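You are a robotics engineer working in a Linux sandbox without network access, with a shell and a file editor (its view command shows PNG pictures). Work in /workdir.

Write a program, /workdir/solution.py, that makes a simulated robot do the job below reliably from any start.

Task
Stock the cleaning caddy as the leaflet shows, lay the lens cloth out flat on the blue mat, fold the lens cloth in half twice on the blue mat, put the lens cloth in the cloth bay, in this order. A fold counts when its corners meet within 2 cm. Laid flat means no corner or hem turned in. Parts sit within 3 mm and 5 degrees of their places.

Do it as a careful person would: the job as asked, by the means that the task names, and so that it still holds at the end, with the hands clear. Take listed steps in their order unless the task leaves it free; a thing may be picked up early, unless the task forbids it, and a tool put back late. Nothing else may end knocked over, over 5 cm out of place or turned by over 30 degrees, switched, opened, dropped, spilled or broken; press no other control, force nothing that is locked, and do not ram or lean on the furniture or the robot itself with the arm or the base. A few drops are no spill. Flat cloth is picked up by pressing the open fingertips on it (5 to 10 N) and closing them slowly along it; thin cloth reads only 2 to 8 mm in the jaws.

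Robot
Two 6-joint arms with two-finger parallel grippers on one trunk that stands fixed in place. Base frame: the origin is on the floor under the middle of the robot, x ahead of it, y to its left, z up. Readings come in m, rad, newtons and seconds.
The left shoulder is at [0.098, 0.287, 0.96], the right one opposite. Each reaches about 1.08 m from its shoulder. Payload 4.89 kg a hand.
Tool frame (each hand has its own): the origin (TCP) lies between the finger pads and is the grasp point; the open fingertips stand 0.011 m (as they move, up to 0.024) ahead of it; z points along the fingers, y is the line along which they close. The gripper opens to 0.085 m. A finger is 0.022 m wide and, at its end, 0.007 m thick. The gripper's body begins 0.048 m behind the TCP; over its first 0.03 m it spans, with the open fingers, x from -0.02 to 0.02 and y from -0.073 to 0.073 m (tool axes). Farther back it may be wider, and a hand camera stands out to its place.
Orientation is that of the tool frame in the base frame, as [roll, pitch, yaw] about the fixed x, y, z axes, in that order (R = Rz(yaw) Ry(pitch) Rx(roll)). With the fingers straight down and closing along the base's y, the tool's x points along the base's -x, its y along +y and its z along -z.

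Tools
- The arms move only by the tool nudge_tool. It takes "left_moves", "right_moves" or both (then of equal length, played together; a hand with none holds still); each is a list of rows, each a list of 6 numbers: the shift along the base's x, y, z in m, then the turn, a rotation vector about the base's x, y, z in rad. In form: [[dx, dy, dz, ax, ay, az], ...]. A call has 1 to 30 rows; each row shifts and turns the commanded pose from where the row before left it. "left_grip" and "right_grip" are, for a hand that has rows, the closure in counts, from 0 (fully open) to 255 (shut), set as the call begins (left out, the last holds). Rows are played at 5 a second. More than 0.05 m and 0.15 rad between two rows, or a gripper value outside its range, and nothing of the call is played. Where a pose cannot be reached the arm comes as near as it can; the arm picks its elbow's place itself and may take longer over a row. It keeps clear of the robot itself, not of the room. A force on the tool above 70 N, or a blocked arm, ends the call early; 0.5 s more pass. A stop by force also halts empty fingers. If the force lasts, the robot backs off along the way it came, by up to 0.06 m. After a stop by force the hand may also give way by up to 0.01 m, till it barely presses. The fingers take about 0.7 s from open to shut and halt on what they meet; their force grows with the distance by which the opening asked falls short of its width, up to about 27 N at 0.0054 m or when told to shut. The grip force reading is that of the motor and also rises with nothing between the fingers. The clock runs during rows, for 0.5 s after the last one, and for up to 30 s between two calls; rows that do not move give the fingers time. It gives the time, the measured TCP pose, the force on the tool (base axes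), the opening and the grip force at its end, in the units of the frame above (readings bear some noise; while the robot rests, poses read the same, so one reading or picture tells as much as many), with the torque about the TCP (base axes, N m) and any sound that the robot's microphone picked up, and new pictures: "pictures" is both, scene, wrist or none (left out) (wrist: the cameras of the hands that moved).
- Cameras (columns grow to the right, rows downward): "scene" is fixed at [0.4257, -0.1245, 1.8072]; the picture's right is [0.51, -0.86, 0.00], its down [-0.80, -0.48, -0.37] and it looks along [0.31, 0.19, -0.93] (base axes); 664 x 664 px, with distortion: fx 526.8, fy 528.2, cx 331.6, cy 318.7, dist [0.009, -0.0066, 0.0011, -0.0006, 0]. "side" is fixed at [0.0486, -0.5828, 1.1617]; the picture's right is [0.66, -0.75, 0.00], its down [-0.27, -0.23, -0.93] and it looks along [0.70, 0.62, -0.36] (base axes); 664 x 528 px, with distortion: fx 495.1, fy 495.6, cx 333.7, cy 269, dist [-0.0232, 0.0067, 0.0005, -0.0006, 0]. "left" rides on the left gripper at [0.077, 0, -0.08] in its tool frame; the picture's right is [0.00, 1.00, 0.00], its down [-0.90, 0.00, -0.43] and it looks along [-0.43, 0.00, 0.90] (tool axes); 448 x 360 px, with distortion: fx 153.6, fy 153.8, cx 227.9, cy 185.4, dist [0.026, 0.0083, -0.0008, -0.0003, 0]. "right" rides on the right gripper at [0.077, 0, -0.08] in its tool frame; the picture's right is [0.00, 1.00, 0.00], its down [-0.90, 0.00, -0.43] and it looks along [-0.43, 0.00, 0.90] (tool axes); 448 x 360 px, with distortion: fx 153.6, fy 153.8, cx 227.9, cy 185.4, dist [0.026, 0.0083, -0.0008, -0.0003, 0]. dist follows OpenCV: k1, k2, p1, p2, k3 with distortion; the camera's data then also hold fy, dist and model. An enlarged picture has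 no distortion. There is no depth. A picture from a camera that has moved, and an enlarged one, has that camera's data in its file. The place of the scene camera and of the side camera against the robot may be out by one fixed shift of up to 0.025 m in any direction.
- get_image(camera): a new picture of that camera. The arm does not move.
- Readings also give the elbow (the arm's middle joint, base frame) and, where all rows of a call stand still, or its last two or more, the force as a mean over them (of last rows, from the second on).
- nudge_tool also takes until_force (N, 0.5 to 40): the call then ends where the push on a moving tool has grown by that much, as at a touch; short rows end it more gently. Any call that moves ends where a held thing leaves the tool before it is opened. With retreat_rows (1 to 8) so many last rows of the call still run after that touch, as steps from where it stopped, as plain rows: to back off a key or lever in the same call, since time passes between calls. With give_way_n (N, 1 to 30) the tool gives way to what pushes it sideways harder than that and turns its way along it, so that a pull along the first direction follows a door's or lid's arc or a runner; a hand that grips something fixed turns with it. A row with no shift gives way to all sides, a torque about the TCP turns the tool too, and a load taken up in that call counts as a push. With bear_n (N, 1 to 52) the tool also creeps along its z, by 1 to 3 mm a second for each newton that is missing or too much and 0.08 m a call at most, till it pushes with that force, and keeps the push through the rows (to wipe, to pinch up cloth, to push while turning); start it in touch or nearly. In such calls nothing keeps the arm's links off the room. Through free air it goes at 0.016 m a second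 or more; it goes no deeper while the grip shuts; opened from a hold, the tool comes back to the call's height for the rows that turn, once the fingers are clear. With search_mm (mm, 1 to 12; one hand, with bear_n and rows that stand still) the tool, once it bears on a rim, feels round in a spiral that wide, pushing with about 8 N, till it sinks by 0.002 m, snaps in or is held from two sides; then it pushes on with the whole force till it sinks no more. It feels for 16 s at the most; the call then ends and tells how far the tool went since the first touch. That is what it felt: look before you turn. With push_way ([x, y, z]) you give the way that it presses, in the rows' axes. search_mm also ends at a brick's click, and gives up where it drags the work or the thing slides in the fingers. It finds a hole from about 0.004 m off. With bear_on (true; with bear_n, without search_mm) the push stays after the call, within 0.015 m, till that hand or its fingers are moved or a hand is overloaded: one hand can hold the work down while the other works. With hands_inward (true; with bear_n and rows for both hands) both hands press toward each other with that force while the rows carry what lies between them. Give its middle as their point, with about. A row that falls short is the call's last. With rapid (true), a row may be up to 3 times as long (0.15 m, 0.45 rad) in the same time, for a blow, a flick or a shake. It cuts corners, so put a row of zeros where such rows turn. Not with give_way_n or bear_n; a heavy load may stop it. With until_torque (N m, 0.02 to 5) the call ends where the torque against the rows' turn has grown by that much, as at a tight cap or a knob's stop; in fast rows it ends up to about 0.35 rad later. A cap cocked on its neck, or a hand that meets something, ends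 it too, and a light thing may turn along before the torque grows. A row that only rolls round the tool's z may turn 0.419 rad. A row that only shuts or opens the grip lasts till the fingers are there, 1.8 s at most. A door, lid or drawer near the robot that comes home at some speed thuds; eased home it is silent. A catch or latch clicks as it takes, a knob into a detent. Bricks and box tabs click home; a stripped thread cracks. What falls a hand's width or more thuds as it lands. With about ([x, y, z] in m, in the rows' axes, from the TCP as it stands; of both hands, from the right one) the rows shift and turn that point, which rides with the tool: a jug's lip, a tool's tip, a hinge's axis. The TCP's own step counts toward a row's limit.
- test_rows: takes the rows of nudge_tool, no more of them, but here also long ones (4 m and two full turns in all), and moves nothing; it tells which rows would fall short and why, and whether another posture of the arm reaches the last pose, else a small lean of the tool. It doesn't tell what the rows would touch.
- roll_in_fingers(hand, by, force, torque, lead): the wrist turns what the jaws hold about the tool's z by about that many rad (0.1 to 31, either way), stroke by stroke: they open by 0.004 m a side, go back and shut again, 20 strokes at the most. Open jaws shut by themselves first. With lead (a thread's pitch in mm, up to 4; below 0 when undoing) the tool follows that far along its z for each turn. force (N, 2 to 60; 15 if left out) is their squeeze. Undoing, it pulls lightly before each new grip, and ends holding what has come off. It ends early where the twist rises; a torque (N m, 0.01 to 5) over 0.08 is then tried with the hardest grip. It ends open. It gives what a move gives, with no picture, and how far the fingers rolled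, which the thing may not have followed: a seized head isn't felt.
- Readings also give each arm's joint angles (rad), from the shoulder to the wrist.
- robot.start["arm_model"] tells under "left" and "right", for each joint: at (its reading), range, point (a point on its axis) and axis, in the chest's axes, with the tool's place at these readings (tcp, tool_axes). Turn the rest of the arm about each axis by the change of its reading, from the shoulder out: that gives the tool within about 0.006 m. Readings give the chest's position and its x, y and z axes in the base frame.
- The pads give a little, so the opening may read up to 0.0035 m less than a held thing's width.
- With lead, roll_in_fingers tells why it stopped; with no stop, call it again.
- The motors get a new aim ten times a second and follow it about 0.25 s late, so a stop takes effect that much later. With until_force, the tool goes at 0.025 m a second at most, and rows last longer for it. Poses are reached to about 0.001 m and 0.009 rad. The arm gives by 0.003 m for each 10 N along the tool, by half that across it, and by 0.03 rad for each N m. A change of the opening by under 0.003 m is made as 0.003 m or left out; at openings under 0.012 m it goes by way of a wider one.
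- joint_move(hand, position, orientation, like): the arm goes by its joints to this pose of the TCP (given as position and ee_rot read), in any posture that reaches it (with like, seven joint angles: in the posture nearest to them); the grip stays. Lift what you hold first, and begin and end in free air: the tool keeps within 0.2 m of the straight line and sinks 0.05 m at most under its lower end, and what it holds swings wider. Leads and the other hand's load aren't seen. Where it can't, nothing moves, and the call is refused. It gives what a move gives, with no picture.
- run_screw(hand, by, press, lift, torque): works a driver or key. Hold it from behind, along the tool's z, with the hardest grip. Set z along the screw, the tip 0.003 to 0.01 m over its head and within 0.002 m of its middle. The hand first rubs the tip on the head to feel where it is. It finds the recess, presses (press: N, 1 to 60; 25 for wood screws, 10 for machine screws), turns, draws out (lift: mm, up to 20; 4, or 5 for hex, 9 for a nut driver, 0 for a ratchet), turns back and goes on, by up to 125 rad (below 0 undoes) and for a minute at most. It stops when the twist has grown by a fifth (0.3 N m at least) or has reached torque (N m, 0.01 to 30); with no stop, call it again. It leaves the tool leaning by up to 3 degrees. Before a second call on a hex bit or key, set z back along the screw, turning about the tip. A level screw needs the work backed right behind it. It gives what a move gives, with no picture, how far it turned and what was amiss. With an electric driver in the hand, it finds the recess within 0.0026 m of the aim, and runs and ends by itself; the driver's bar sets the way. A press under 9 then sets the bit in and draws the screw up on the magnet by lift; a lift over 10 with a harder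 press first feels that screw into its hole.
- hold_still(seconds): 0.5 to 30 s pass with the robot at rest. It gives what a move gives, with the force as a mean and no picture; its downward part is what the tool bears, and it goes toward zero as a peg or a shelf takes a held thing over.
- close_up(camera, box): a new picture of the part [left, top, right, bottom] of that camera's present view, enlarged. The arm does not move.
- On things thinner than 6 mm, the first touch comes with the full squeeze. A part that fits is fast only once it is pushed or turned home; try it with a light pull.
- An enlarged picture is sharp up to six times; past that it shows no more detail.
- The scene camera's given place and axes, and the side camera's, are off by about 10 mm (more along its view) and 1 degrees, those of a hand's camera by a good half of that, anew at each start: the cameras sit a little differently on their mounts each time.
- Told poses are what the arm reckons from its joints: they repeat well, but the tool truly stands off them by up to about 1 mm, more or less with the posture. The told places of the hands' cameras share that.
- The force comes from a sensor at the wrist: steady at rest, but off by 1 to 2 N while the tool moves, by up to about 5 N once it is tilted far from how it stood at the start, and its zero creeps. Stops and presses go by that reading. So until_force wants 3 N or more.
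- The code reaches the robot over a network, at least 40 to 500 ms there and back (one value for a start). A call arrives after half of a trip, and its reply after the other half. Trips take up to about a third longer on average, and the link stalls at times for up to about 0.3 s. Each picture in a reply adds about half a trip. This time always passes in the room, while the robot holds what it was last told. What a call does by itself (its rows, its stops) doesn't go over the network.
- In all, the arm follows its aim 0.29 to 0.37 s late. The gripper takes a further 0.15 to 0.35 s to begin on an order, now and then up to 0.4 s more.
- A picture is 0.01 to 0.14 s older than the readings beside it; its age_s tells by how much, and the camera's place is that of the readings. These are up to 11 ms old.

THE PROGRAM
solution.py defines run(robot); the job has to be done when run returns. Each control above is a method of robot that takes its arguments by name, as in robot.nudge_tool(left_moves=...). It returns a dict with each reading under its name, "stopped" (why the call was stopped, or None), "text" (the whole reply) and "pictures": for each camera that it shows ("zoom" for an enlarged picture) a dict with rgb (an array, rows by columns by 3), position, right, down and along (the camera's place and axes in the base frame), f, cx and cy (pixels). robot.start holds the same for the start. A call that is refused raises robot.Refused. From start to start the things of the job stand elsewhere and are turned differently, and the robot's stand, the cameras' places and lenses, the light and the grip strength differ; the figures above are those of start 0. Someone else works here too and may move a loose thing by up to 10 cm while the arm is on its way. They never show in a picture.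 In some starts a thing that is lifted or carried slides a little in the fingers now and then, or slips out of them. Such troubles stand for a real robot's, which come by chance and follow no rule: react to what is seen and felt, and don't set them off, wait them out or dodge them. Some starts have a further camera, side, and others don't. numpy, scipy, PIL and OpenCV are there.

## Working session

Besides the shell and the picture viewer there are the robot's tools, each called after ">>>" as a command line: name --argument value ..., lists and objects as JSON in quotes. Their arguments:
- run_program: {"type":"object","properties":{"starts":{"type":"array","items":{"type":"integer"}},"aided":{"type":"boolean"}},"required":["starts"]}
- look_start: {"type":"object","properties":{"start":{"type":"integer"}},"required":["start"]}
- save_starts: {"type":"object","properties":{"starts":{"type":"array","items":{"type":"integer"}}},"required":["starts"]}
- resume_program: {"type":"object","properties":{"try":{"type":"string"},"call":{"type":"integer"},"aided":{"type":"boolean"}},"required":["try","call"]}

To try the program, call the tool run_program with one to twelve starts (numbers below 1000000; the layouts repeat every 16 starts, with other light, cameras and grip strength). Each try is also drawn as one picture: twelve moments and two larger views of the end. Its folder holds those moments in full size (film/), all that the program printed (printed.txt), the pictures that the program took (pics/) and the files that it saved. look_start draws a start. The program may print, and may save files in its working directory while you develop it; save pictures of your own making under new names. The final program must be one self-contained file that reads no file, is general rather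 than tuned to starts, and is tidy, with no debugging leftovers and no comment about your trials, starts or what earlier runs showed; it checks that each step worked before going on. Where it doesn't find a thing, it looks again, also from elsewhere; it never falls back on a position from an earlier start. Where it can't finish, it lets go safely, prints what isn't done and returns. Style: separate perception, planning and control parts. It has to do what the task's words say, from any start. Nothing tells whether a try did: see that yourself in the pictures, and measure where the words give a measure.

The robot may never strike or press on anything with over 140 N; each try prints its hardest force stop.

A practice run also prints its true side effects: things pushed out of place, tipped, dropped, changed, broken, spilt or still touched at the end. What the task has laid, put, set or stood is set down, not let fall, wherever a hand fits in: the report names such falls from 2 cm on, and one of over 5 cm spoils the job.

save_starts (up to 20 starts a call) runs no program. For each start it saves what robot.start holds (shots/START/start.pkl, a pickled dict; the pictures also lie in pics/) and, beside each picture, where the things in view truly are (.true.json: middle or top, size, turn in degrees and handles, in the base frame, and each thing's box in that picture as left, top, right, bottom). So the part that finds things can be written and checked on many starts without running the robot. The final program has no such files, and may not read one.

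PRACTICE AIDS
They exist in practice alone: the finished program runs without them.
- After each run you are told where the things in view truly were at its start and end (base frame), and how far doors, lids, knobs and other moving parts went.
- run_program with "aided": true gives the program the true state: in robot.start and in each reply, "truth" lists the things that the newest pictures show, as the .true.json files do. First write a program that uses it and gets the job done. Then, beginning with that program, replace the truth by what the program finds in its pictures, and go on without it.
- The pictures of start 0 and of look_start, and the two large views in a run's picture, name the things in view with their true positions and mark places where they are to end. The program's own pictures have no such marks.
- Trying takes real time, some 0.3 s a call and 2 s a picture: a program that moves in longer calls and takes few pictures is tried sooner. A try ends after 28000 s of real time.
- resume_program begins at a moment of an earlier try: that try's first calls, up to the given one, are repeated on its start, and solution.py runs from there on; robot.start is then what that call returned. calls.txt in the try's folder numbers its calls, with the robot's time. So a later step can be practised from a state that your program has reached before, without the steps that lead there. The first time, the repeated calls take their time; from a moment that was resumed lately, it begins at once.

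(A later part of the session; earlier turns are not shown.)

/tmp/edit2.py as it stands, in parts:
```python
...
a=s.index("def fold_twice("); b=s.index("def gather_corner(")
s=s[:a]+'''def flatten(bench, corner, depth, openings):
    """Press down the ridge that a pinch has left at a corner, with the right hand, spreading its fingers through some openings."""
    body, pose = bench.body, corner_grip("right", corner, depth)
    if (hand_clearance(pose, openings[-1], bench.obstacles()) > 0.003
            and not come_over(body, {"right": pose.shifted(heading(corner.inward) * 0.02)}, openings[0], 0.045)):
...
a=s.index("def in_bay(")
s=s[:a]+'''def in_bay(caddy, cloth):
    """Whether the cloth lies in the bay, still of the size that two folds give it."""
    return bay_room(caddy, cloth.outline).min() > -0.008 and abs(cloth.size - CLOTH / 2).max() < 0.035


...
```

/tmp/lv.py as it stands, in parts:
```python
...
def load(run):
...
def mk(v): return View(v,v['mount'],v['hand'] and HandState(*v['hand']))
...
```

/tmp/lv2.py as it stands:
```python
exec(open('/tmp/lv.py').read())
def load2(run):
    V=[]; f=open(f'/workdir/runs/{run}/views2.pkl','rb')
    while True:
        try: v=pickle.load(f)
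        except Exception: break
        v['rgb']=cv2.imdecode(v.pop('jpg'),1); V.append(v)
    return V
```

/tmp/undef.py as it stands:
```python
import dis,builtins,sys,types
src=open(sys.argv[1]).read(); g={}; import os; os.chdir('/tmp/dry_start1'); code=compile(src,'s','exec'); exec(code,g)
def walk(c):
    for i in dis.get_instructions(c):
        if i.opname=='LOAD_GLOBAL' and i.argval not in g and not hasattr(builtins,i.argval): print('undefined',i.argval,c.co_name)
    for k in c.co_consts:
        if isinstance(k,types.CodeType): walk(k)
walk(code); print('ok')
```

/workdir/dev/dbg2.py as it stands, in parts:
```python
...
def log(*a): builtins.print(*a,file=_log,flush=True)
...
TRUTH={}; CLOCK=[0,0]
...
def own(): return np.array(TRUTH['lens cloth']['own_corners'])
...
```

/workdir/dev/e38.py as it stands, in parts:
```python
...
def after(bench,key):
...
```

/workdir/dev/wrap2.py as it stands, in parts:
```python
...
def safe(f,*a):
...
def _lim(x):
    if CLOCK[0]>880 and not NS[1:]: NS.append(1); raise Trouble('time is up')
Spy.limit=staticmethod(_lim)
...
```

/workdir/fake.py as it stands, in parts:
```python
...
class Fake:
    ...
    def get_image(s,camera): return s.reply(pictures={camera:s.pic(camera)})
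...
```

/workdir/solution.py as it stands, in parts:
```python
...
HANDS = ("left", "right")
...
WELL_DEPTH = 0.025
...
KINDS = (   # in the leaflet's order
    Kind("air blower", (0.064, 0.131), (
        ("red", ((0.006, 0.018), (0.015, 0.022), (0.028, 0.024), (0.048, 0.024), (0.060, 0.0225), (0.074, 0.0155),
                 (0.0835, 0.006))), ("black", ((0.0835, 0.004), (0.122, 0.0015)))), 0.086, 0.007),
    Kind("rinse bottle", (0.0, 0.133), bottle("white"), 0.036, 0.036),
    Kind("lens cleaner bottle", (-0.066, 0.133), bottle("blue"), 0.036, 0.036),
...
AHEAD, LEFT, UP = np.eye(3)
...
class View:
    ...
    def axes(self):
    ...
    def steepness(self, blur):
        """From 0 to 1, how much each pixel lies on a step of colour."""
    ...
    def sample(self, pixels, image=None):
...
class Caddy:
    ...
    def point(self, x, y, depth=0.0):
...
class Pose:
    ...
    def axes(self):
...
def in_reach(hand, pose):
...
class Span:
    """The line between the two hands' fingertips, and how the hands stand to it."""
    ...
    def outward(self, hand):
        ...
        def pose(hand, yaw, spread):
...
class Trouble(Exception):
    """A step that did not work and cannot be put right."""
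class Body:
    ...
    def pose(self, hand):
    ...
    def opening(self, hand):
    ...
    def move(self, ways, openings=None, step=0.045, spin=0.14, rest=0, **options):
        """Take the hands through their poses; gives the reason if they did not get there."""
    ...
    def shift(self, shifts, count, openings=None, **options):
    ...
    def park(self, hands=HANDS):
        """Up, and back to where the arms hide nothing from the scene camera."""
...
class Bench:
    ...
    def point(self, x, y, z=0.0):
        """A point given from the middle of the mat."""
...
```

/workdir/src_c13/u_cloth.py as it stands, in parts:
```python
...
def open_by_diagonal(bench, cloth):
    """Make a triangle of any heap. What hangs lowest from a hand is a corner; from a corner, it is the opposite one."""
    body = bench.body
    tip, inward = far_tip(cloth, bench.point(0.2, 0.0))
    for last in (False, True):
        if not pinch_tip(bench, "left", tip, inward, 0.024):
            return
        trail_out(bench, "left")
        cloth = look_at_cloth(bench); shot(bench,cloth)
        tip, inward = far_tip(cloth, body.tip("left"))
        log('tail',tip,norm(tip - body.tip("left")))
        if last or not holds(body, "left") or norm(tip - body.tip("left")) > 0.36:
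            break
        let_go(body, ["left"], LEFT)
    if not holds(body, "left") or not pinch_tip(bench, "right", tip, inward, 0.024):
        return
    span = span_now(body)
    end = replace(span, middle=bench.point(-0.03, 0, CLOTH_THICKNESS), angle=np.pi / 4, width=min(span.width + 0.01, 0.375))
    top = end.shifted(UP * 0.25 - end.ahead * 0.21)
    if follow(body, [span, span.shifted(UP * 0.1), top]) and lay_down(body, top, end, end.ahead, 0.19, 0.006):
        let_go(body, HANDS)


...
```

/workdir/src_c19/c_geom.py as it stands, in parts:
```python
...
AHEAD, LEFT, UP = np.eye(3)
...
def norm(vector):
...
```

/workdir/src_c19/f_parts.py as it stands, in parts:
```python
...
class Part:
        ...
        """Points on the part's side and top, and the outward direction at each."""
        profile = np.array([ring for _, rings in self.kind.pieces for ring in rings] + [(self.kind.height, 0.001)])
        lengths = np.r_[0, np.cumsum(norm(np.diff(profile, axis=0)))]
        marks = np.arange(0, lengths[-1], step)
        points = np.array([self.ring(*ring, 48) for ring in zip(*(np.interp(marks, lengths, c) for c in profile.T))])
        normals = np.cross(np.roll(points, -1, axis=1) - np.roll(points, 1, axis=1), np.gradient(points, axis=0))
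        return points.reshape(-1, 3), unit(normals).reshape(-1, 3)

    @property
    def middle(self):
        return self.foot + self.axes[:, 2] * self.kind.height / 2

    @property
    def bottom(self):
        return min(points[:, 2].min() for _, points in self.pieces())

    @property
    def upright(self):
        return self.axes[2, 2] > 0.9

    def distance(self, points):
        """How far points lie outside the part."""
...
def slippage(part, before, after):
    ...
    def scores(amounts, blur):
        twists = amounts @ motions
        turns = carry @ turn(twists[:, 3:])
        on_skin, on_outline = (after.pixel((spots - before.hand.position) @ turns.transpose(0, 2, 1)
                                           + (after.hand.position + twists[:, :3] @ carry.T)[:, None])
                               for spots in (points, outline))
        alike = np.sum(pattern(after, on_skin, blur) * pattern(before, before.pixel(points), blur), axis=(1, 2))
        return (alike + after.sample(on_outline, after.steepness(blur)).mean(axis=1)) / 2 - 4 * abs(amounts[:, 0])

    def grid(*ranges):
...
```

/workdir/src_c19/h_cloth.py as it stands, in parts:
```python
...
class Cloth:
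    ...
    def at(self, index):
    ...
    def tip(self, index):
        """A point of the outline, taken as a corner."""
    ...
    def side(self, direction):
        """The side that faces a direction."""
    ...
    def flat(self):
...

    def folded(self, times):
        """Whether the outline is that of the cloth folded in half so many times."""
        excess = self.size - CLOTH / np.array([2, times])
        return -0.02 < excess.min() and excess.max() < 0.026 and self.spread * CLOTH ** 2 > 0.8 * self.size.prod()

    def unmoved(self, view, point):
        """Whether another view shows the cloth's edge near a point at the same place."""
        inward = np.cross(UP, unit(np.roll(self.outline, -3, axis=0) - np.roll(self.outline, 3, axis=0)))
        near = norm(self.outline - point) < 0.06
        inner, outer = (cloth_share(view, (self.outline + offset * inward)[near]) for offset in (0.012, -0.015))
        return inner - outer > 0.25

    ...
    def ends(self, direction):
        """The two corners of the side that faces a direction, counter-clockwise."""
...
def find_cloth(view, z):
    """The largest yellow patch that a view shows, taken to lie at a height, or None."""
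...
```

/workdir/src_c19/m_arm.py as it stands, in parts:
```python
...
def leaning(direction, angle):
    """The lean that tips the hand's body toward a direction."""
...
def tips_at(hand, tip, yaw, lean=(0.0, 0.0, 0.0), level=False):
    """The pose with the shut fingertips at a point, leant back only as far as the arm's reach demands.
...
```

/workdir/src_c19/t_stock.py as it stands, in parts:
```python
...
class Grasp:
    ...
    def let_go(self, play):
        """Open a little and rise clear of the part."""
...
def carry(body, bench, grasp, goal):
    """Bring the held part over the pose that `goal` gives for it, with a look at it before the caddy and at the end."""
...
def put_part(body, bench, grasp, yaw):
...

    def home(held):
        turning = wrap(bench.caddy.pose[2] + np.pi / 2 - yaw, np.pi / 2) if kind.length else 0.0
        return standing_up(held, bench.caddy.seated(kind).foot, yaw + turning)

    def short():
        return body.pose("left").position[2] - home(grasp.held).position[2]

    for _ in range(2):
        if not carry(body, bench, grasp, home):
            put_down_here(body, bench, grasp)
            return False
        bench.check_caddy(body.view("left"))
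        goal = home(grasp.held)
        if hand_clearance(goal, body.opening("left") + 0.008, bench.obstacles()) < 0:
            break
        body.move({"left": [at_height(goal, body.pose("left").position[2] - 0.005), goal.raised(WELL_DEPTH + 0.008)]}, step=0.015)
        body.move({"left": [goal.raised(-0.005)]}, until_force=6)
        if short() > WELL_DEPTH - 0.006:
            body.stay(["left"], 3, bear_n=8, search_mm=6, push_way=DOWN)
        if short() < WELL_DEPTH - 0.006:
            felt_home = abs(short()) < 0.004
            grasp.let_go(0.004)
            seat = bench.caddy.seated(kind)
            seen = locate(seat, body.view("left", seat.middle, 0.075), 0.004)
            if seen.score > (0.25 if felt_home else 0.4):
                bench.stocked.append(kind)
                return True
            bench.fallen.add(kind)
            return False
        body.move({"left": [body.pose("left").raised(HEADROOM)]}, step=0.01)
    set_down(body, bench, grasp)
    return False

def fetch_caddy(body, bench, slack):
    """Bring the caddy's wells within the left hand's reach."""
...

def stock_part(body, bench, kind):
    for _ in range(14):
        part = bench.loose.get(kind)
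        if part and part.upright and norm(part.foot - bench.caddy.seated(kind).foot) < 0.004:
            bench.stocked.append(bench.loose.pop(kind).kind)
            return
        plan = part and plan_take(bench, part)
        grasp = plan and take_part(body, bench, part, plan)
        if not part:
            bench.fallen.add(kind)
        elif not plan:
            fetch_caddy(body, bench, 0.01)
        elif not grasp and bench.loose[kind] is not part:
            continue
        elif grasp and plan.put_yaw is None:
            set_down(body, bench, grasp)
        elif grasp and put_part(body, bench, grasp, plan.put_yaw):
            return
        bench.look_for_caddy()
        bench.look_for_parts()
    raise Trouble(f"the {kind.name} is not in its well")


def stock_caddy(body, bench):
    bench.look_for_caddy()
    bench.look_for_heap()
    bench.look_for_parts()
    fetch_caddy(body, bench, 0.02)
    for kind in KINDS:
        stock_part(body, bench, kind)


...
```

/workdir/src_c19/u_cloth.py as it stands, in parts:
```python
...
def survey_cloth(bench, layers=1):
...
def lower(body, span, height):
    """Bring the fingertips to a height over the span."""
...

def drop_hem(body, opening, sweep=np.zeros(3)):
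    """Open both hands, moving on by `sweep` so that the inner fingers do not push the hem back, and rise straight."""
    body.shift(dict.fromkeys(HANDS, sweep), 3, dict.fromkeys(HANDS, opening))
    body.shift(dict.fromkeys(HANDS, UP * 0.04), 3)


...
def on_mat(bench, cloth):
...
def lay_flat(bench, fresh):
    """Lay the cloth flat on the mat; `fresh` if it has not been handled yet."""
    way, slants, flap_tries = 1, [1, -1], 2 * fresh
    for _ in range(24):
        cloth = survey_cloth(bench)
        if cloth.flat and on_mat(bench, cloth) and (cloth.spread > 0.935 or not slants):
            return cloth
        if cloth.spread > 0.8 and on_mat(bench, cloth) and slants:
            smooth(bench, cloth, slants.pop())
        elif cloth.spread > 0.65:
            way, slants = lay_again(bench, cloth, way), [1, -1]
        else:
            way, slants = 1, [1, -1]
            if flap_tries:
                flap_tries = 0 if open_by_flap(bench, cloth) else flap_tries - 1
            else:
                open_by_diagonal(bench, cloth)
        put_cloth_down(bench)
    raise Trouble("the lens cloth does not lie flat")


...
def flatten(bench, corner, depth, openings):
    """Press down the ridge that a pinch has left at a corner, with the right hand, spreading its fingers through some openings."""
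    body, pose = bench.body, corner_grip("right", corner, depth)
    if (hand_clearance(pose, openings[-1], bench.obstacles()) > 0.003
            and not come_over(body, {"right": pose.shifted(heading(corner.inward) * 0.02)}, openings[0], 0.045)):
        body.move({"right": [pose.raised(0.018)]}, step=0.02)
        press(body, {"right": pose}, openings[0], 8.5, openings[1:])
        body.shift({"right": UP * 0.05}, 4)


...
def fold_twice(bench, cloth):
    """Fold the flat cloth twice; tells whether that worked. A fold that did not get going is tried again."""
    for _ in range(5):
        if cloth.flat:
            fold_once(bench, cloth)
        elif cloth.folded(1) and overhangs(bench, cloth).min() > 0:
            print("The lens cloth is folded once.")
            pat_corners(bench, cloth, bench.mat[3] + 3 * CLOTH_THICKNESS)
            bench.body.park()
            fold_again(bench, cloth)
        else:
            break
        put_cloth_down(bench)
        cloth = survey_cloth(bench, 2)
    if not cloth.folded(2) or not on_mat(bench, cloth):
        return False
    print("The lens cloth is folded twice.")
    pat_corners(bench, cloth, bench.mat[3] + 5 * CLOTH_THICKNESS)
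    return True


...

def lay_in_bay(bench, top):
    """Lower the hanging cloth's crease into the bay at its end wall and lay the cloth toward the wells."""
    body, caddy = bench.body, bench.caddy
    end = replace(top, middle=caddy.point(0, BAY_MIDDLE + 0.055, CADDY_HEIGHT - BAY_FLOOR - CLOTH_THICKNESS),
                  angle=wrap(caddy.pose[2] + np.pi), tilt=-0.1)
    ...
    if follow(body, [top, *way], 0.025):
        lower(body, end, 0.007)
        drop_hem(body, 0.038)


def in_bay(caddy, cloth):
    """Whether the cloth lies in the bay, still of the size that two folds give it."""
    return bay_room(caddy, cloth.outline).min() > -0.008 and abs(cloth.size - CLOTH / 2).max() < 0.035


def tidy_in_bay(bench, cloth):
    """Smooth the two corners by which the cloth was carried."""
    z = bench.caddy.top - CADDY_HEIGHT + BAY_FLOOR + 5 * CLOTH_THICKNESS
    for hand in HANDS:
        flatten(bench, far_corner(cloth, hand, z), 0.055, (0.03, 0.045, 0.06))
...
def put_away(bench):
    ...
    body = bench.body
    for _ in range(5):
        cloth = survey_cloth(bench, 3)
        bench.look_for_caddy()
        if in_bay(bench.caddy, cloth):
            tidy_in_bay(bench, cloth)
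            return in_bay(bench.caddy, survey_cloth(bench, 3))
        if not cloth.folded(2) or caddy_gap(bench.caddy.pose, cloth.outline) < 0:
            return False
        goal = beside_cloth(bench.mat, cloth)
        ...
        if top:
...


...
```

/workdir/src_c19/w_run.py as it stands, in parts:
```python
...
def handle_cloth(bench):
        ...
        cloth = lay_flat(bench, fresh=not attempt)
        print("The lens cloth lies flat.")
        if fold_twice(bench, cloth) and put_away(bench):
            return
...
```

```bash
cd /workdir && python3 - <<'E'
def sub(f,a,b):
    s=open('src/'+f).read(); assert s.count(a)==1,(f,a,s.count(a)); open('src/'+f,'w').write(s.replace(a,b))
sub('f_parts.py',"""        return (alike + after.sample(on_outline, after.steepness(blur)).mean(axis=1)) / 2 - 4 * abs(amounts[:, 0])
""","""        unlikely = abs(amounts) @ [4, 0, 0.3 * bool(part.kind.length)]
        return (alike + after.sample(on_outline, after.steepness(blur)).mean(axis=1)) / 2 - unlikely
""")
sub('t_stock.py',"""    for _ in range(2):
        if not carry(body, bench, grasp, home):""","""    for last in (False, True):
        if not carry(body, bench, grasp, home):""")
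sub('t_stock.py',"""        if short() < WELL_DEPTH - 0.006:
            felt_home = abs(short()) < 0.004
            grasp.let_go(0.004)""","""        if short() < (WELL_DEPTH - 0.006 if last or not kind.length else 0.004):
            felt_home = abs(short()) < 0.004
            grasp.let_go(0.004)""")
sub('t_stock.py',"if seen.score > (0.25 if felt_home else 0.4):","if seen.score > (0.25 if felt_home else 0.55 if kind.length else 0.4):")
sub('t_stock.py',"""def stock_part(body, bench, kind):
    for _ in range(14):
""","""def stock_part(body, bench, kind):
    \"\"\"Try to get a part into its well; one that stays hemmed in by others is left for later.\"\"\"
    fetched = False
    for _ in range(8):
""")
sub('t_stock.py',"""        elif not plan:
            fetch_caddy(body, bench, 0.01)
""","""        elif not plan and fetched:
            return
        elif not plan:
            fetch_caddy(body, bench, 0.01)
            fetched = True
""")
sub('t_stock.py',"""    raise Trouble(f"the {kind.name} is not in its well")
""","")
sub('t_stock.py',"""    for kind in KINDS:
        stock_part(body, bench, kind)
""","""    for kind in KINDS * 3:
        if kind not in bench.stocked:
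            stock_part(body, bench, kind)
    missing = [kind.name for kind in KINDS if kind not in bench.stocked]
    if missing:
        raise Trouble(f"not in the caddy: {', '.join(missing)}")
""")
sub('h_cloth.py',"""    def folded(self, times):""","""    @property
    def nearly_flat(self):
        \"\"\"Whether it lies spread out, with no more than the very tip of a corner curled.\"\"\"
        return self.spread > 0.93 and all(norm(side[0] - side[-1]) > 0.275 for side in self.sides)

    def folded(self, times):""")
sub('u_cloth.py',"""    for _ in range(24):
        cloth = survey_cloth(bench)
        if cloth.flat and on_mat(bench, cloth) and (cloth.spread > 0.935 or not slants):
            return cloth
""","""    for tried in range(30):
        cloth = survey_cloth(bench)
        if cloth.flat and on_mat(bench, cloth) and (cloth.spread > 0.935 or not slants):
            print("The lens cloth lies flat.")
            return cloth
        if tried > 7 and cloth.nearly_flat and on_mat(bench, cloth) and not slants:
            print("The lens cloth lies flat, but for a tip that stays curled.")
            return cloth
""")
sub('w_run.py',"""        print("The lens cloth lies flat.")
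""","")
sub('u_cloth.py',"""        if cloth.flat:
            fold_once""","""        if cloth.flat or cloth.nearly_flat:
            fold_once""")
sub('u_cloth.py',"""        body.shift({"right": UP * 0.05}, 4)
""","""        body.shift({"right": UP * 0.015}, 2)
        body.shift({"right": UP * 0.035}, 3, {"right": max(openings[-1], 0.035)})
""")
sub('u_cloth.py',"""def drop_hem(body, opening, sweep=np.zeros(3)):
    \"\"\"Open both hands, moving on by `sweep` so that the inner fingers do not push the hem back, and rise straight.\"\"\"
    body.shift(dict.fromkeys(HANDS, sweep), 3, dict.fromkeys(HANDS, opening))
    body.shift(dict.fromkeys(HANDS, UP * 0.04), 3)
""","""def drop_hem(body, opening, sweep=np.zeros(3), hands=HANDS):
    \"\"\"Open the hands, moving on by `sweep` so that the inner fingers do not push the hem back, and rise straight.\"\"\"
    body.shift(dict.fromkeys(hands, sweep), 3, dict.fromkeys(hands, opening))
    body.shift(dict.fromkeys(hands, UP * 0.04), 3)
""")
sub('u_cloth.py',"""        lower(body, end, 0.007)
        drop_hem(body, 0.038)
""","""        lower(body, end, 0.007)
        drop_hem(body, 0.038, hands=["left"])
        body.park(["left"])
        stack_corners(body, end)
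        drop_hem(body, 0.038, hands=["right"])


def stack_corners(body, span):
    \"\"\"Lean the right hand over to the left, which brings the corners that stand up in its pinch over the lowest one.\"\"\"
    now = body.pose("right")
    lean = leaning(span.outward("left"), STACK_LEAN) + leaning(span.ahead, span.tilt)
    body.move({"right": [tips_at("right", now.tip, now.yaw, lean)]}, step=0.01, spin=0.1)
""")
sub('u_cloth.py',"""def lay_in_bay(bench, top):""","""STACK_LEAN = 0.25


def lay_in_bay(bench, top):""")
E
sed -n '/^def tips_at/,/^def /p;/^def leaning/,/^def /p;/^def order_of_going/,/^def /p' src/m_arm.py src/c_geom.py
cat > dev/exp.py <<'E'

def gp(b,tag):
    if TRUTH:
        b.robot.get_image(camera='right'); T=own()
        log('STG %-8s'%tag,*['ABCD'[j]+'(%3.0f %3.0f %3.0f)'%tuple((T[j]-T[1])*1000) for j in (2,3,0)],'B-tip (%3.0f %3.0f %3.0f)'%tuple((T[1]-b.tip('right'))*1000),'lean',b.pose('right').lean.round(2),'open %.4f'%b.opening('right'))
PH=[0]
def staged(name,before=None,after=None,body=lambda a:a[0].body):
    f=globals()[name]
    def g(*a,**k):
        if before and PH[0]: safe(gp,body(a),before)
        r=f(*a,**k)
        if after and PH[0]: safe(gp,body(a),after)
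        return r
    globals()[name]=g
_lf=lift_folded
def lift_folded(*a): PH[0]=1; return _lf(*a)
staged('take_loose_corners',None,'taken'); staged('gather_corner',None,'gather'); staged('lay_in_bay','hang','laid'); staged('flatten',None,'flatten')
staged('lower',None,'lowered',lambda a:a[0])
_sc=stack_corners
def stack_corners(body,span):
    global STACK_LEAN
    safe(gp,body,'leftoff'); STACK_LEAN=(0.15,0.4)[int(os.getcwd().split('start')[-1].split('_')[0])%2]
    _sc(body,span); safe(gp,body,'leant')
E
grep -n "traced('stock_part\|traced('put_part" dev/wrap2.py | cut -c1-80
./build.sh dev/dbg2.py dev/cz.py dev/wrap2.py dev/exp.py; python3 /tmp/undef.py /workdir/solution.py; cat fake.py | head -30
```

```text
def leaning(direction, angle):
    """The lean that tips the hand's body toward a direction."""
    return np.cross(UP, unit(direction)) * angle


def arm_root(hand):
def order_of_going(starts, goals):
    """Which hands go at a time, so that the arms keep clear of each other on the way to their goals."""
    def merit(order):
        poses, gaps = dict(starts), [0.01]
        for hands in order:
            gaps += [arms_apart({**poses, **{hand: starts[hand].toward(goals[hand], share) for hand in hands}})
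                     for share in np.linspace(0.05, 0.95, 19)]
            poses.update({hand: goals[hand] for hand in hands})
        return min(gaps) - 0.001 * len(order)

    singly = [(hand,) for hand in goals]
    return max(([tuple(goals)], singly, singly[::-1]), key=merit)


def overwound(hand, pose):
def tips_at(hand, tip, yaw, lean=(0.0, 0.0, 0.0), level=False):
    """The pose with the shut fingertips at a point, leant back only as far as the arm's reach demands.

    With `level` the added lean keeps both fingertips at one height.
    """
    back = arm_bearing(hand, tip)
    if level:
        back += wrap(yaw - back, np.pi / 2)
    for angle in np.arange(0, 1.45, 0.02):
        pose = Pose(np.asarray(tip, float), yaw, np.asarray(lean, float) + leaning(-heading(back), angle))
        pose = pose.shifted(-TIP * pose.axes[:, 2])
        if stretch(hand, pose) < 0.975:
            break
    return pose


def tip_setback(opening):
38:traced('put_part',lambda r,b,bench,g,y:(r or log('   not put'),TRUTH and err(
ok
"""kinematic dry run: from fake import *"""
import pickle,numpy as np,os
from scipy.spatial.transform import Rotation as R
class Fake:
    class Refused(Exception): pass
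    def __init__(s,run):
        s.V=pickle.load(open(f'/workdir/runs/{run}/views.pkl','rb'))['views']; s.p={'left':np.array([.42,.5,1.05]),'right':np.array([.42,-.5,1.05])}
        s.R={h:np.diag([-1.,1,-1]) for h in s.p}; s.o={h:.085 for h in s.p}; s.t=0; s.cur=None; s.start=s.reply(); s.trace=[]
    def reply(s,**k):
        d=dict(clock=s.t,stopped=None,text='',**k)
        for h in s.p: d.update({h+'_position':s.p[h].tolist(),h+'_ee_rot':R.from_matrix(s.R[h]).as_euler('xyz').tolist(),h+'_opening':s.o[h],h+'_force':[0,0,0]})
        if s.cur: d['truth']=list(s.cur['truth'].values())
        return d
    def nudge_tool(s,**k):
        n=0
        for h in s.p:
            rows=k.get(h+'_moves') or []; n=max(n,len(rows)); assert len(rows)<=30; f=3 if k.get('rapid') else 1
            for r in rows:
                r=np.array(r); assert np.linalg.norm(r[:3])<=.05*f and np.linalg.norm(r[3:])<=.15*f+(0.27 if abs(r[3:5]).max()<1e-3 else 0),r
                s.p[h]=s.p[h]+r[:3]; s.R[h]=R.from_rotvec(r[3:]).as_matrix()@s.R[h]
            if h+'_grip' in k: assert rows; s.o[h]=max(.0035,.085*(1-k[h+'_grip']/255))
        assert n; s.t+=n*.2+.8; s.trace.append((dict(s.p),dict(s.R))); return s.reply()
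    def pic(s,camera):
        return s.cur if s.cur and s.cur['camera']==camera else next(v for v in s.V if v['camera']==camera)
    def get_image(s,camera): return s.reply(pictures={camera:s.pic(camera)})
    def close_up(s,camera,box): return s.reply(pictures={'zoom':s.pic(camera)})
```

```bash
cd /workdir && ./build.sh dev/dbg2.py dev/cz.py dev/wrap2.py dev/exp.py; sed -n 150,175p src/h_cloth.py; cat > /tmp/p.py <<'E'
exec(open('/tmp/lv2.py').read())
import glob,re,os
from multiprocessing import Pool
def job(run):
    L=open(f'/workdir/runs/{run}/log.txt').read(); calls={int(m[0]):m[1] for m in re.findall(r'\[(\d+) \d+\] t\d+ (bay|f2)',L)}
    out=[]
    f=open(f'/workdir/runs/{run}/views2.pkl','rb')
    while True:
        try: v=pickle.load(f)
        except Exception: break
        if v['call'] not in calls: continue
        v['rgb']=cv2.imdecode(v.pop('jpg'),1)
        c=find_cloth(mk(v),0.752); k=c.ends(AHEAD)[0]
        tips=[c.at(i) for i in c.tips if norm(c.at(i)-k)<0.065]
        gap=max((norm(a-b) for a in tips for b in tips),default=-1)
        T=np.array(v['truth']['lens cloth']['own_corners']) if v['truth'] else np.zeros((1,3))
        out.append('%s:%d/%.0f/%.0f'%(calls[v['call']],len(tips),gap*1000,norm((T[:,None]-T)[...,:2]).max()*1000))
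    return run+' '+' '.join(out)
runs=[os.path.basename(os.path.dirname(p)) for p in sorted(glob.glob('/workdir/runs/05[2-4]_*/views2.pkl'))]
with Pool(4) as P:
    for r in P.map(job,runs): print(r)
E
time python3 /tmp/p.py
```

```text
    def edge(self, point, direction):
        """Where the way from a point along a direction last leaves the cloth."""
        offsets = self.outline - point
        aside = abs(offsets @ np.cross(UP, direction))
        return point + direction * (offsets @ direction)[aside <= max(self.STEP, aside.min())].max()

    def corner_near(self, guess, way, outward):
        """Where the edges that face `way` and `outward` meet, at the corner nearest to a guess."""
        near = self.outline[np.argsort(norm(self.outline - guess))[:70]]
        tip = near[(near @ (way + outward)).argmax()]
        beside = self.edge(tip - way * 0.025 - outward * 0.03, outward)
        return self.edge(beside - outward * 0.02, way) + outward * 0.02

    def ends(self, direction):
        """The two corners of the side that faces a direction, counter-clockwise."""
        side = self.side(direction)
        along, inward = side_axes(side)
        return [self.corner_near(side[0], -inward, -along), self.corner_near(side[-1], -inward, along)]


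def find_cloth(view, z):
    """The largest yellow patch that a view shows, taken to lie at a height, or None."""
    patches = blobs(yellow(view.rgb), 150)
    if not patches:
        return None
053_start212 
053_start213 f2:2/13/0 f2:1/0/0 f2:1/0/0 bay:1/0/0 bay:1/0/0 bay:1/0/0
053_start214 
053_start215 f2:2/14/0 f2:1/0/0 f2:1/0/0 bay:3/44/0 bay:2/20/0 bay:2/22/0
053_start216 f2:1/0/0 f2:1/0/0 f2:1/0/0 bay:1/0/0 bay:1/0/0 bay:1/0/0
053_start217 f2:1/0/0
053_start218 f2:1/0/0 f2:1/0/0 f2:1/0/0 bay:1/0/0 bay:1/0/0 bay:1/0/0
053_start219 f2:1/0/0 f2:1/0/0 f2:1/0/0 bay:1/0/0 bay:1/0/0 bay:1/0/0
053_start220 f2:1/0/0 f2:1/0/0 f2:1/0/0 bay:3/38/0 bay:1/0/0 bay:1/0/0
053_start221 f2:1/0/0 f2:1/0/0 f2:1/0/0 bay:1/0/0 bay:1/0/0 bay:1/0/0
053_start222 f2:1/0/0 f2:1/0/0 f2:1/0/0 bay:1/0/0 bay:1/0/0 bay:1/0/0
053_start223 f2:1/0/0 f2:1/0/0 f2:1/0/0 bay:1/0/0 bay:2/18/0 bay:2/18/0
054_start224 f2:1/0/8 f2:1/0/9 f2:1/0/9 bay:2/15/13 bay:2/41/46 bay:2/39/45
054_start225 f2:1/0/9 f2:1/0/9 f2:1/0/9 bay:2/43/20 bay:2/19/24 bay:0/-1000/26
054_start226 f2:1/0/7 f2:1/0/6 f2:1/0/6 bay:2/38/18 bay:1/0/18 bay:1/0/18
054_start227 f2:1/0/13 f2:1/0/12 f2:1/0/12 bay:2/58/20 bay:1/0/22 bay:1/0/29
054_start228 
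054_start229 
054_start230 f2:1/0/17 f2:1/0/18 f2:1/0/18 bay:2/14/28 bay:2/20/27 bay:2/21/27
054_start231 f2:2/18/16 f2:2/17/15 f2:2/16/15 bay:3/68/16 bay:2/18/16 bay:2/18/17
054_start233 f2:1/0/7 f2:1/0/6 f2:1/0/6 bay:2/16/19 bay:1/0/14 bay:1/0/13
054_start236 f2:1/0/9 f2:1/0/10 f2:1/0/10 bay:1/0/12 bay:2/15/22 bay:1/0/174 bay:1/0/174 bay:1/0/137 f2:0/-1000/182 f2:0/-1000/182
054_start238 f2:1/0/6 f2:1/0/5 f2:1/0/5 bay:1/0/5 bay:1/0/9 bay:1/0/9
054_start249 
real	0m2.520s
user	0m2.753s
sys	0m0.632s
```

```bash
cd /workdir && python3 - <<'E'
def sub(f,a,b):
    s=open('src/'+f).read(); assert s.count(a)==1,(f,a,s.count(a)); open('src/'+f,'w').write(s.replace(a,b))
sub('h_cloth.py',"""    def unmoved(self, view, point):""","""    def corner_gap(self, point):
        \"\"\"How far apart the tips lie that show round a point.\"\"\"
        tips = [tip for tip in map(self.at, self.tips) if norm(tip - point) < 0.065]
        return max((norm(a - b) for a, b in product(tips, tips)), default=0.0)

    def unmoved(self, view, point):""")
sub('u_cloth.py',"""            return in_bay(bench.caddy, survey_cloth(bench, 3))
""","""            cloth = survey_cloth(bench, 3)
            return in_bay(bench.caddy, cloth) and cloth.corner_gap(cloth.ends(AHEAD)[0]) < 0.028
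""")
E
sed -i 's/CLOCK\[0\]>880/CLOCK[0]>830/' dev/wrap2.py
./build.sh dev/dbg2.py dev/cz.py dev/wrap2.py dev/exp.py; python3 /tmp/undef.py /workdir/solution.py; cat > /tmp/p.py <<'E'
exec(open('/tmp/lv2.py').read())
V=load2('054_start224'); v=V[-1]; c=find_cloth(mk(v),0.752); print(c.corner_gap(c.ends(AHEAD)[0]),c.nearly_flat)
class B:
    def pose(s,h): return tips_at('right',np.array([0.78,-0.34,0.76]),np.pi*0.75+0.05,leaning(-LEFT,0.24))
    def move(s,w,**k):
        p=w['right'][0]; print(p.lean,p.tip,p.axes[:,2],in_reach('right',p))
stack_corners(B(),Span(np.zeros(3),np.pi/2,0.11,tilt=-0.1))
E
python3 /tmp/p.py; python3 -c "import ast;ast.parse(open('/workdir/solution.py').read())"
```

```text
ok
0.03938746147978659 False
[-0.25 -0.1   0.  ] [ 0.78 -0.34  0.76] [ 0.0988 -0.247  -0.964 ] True
```

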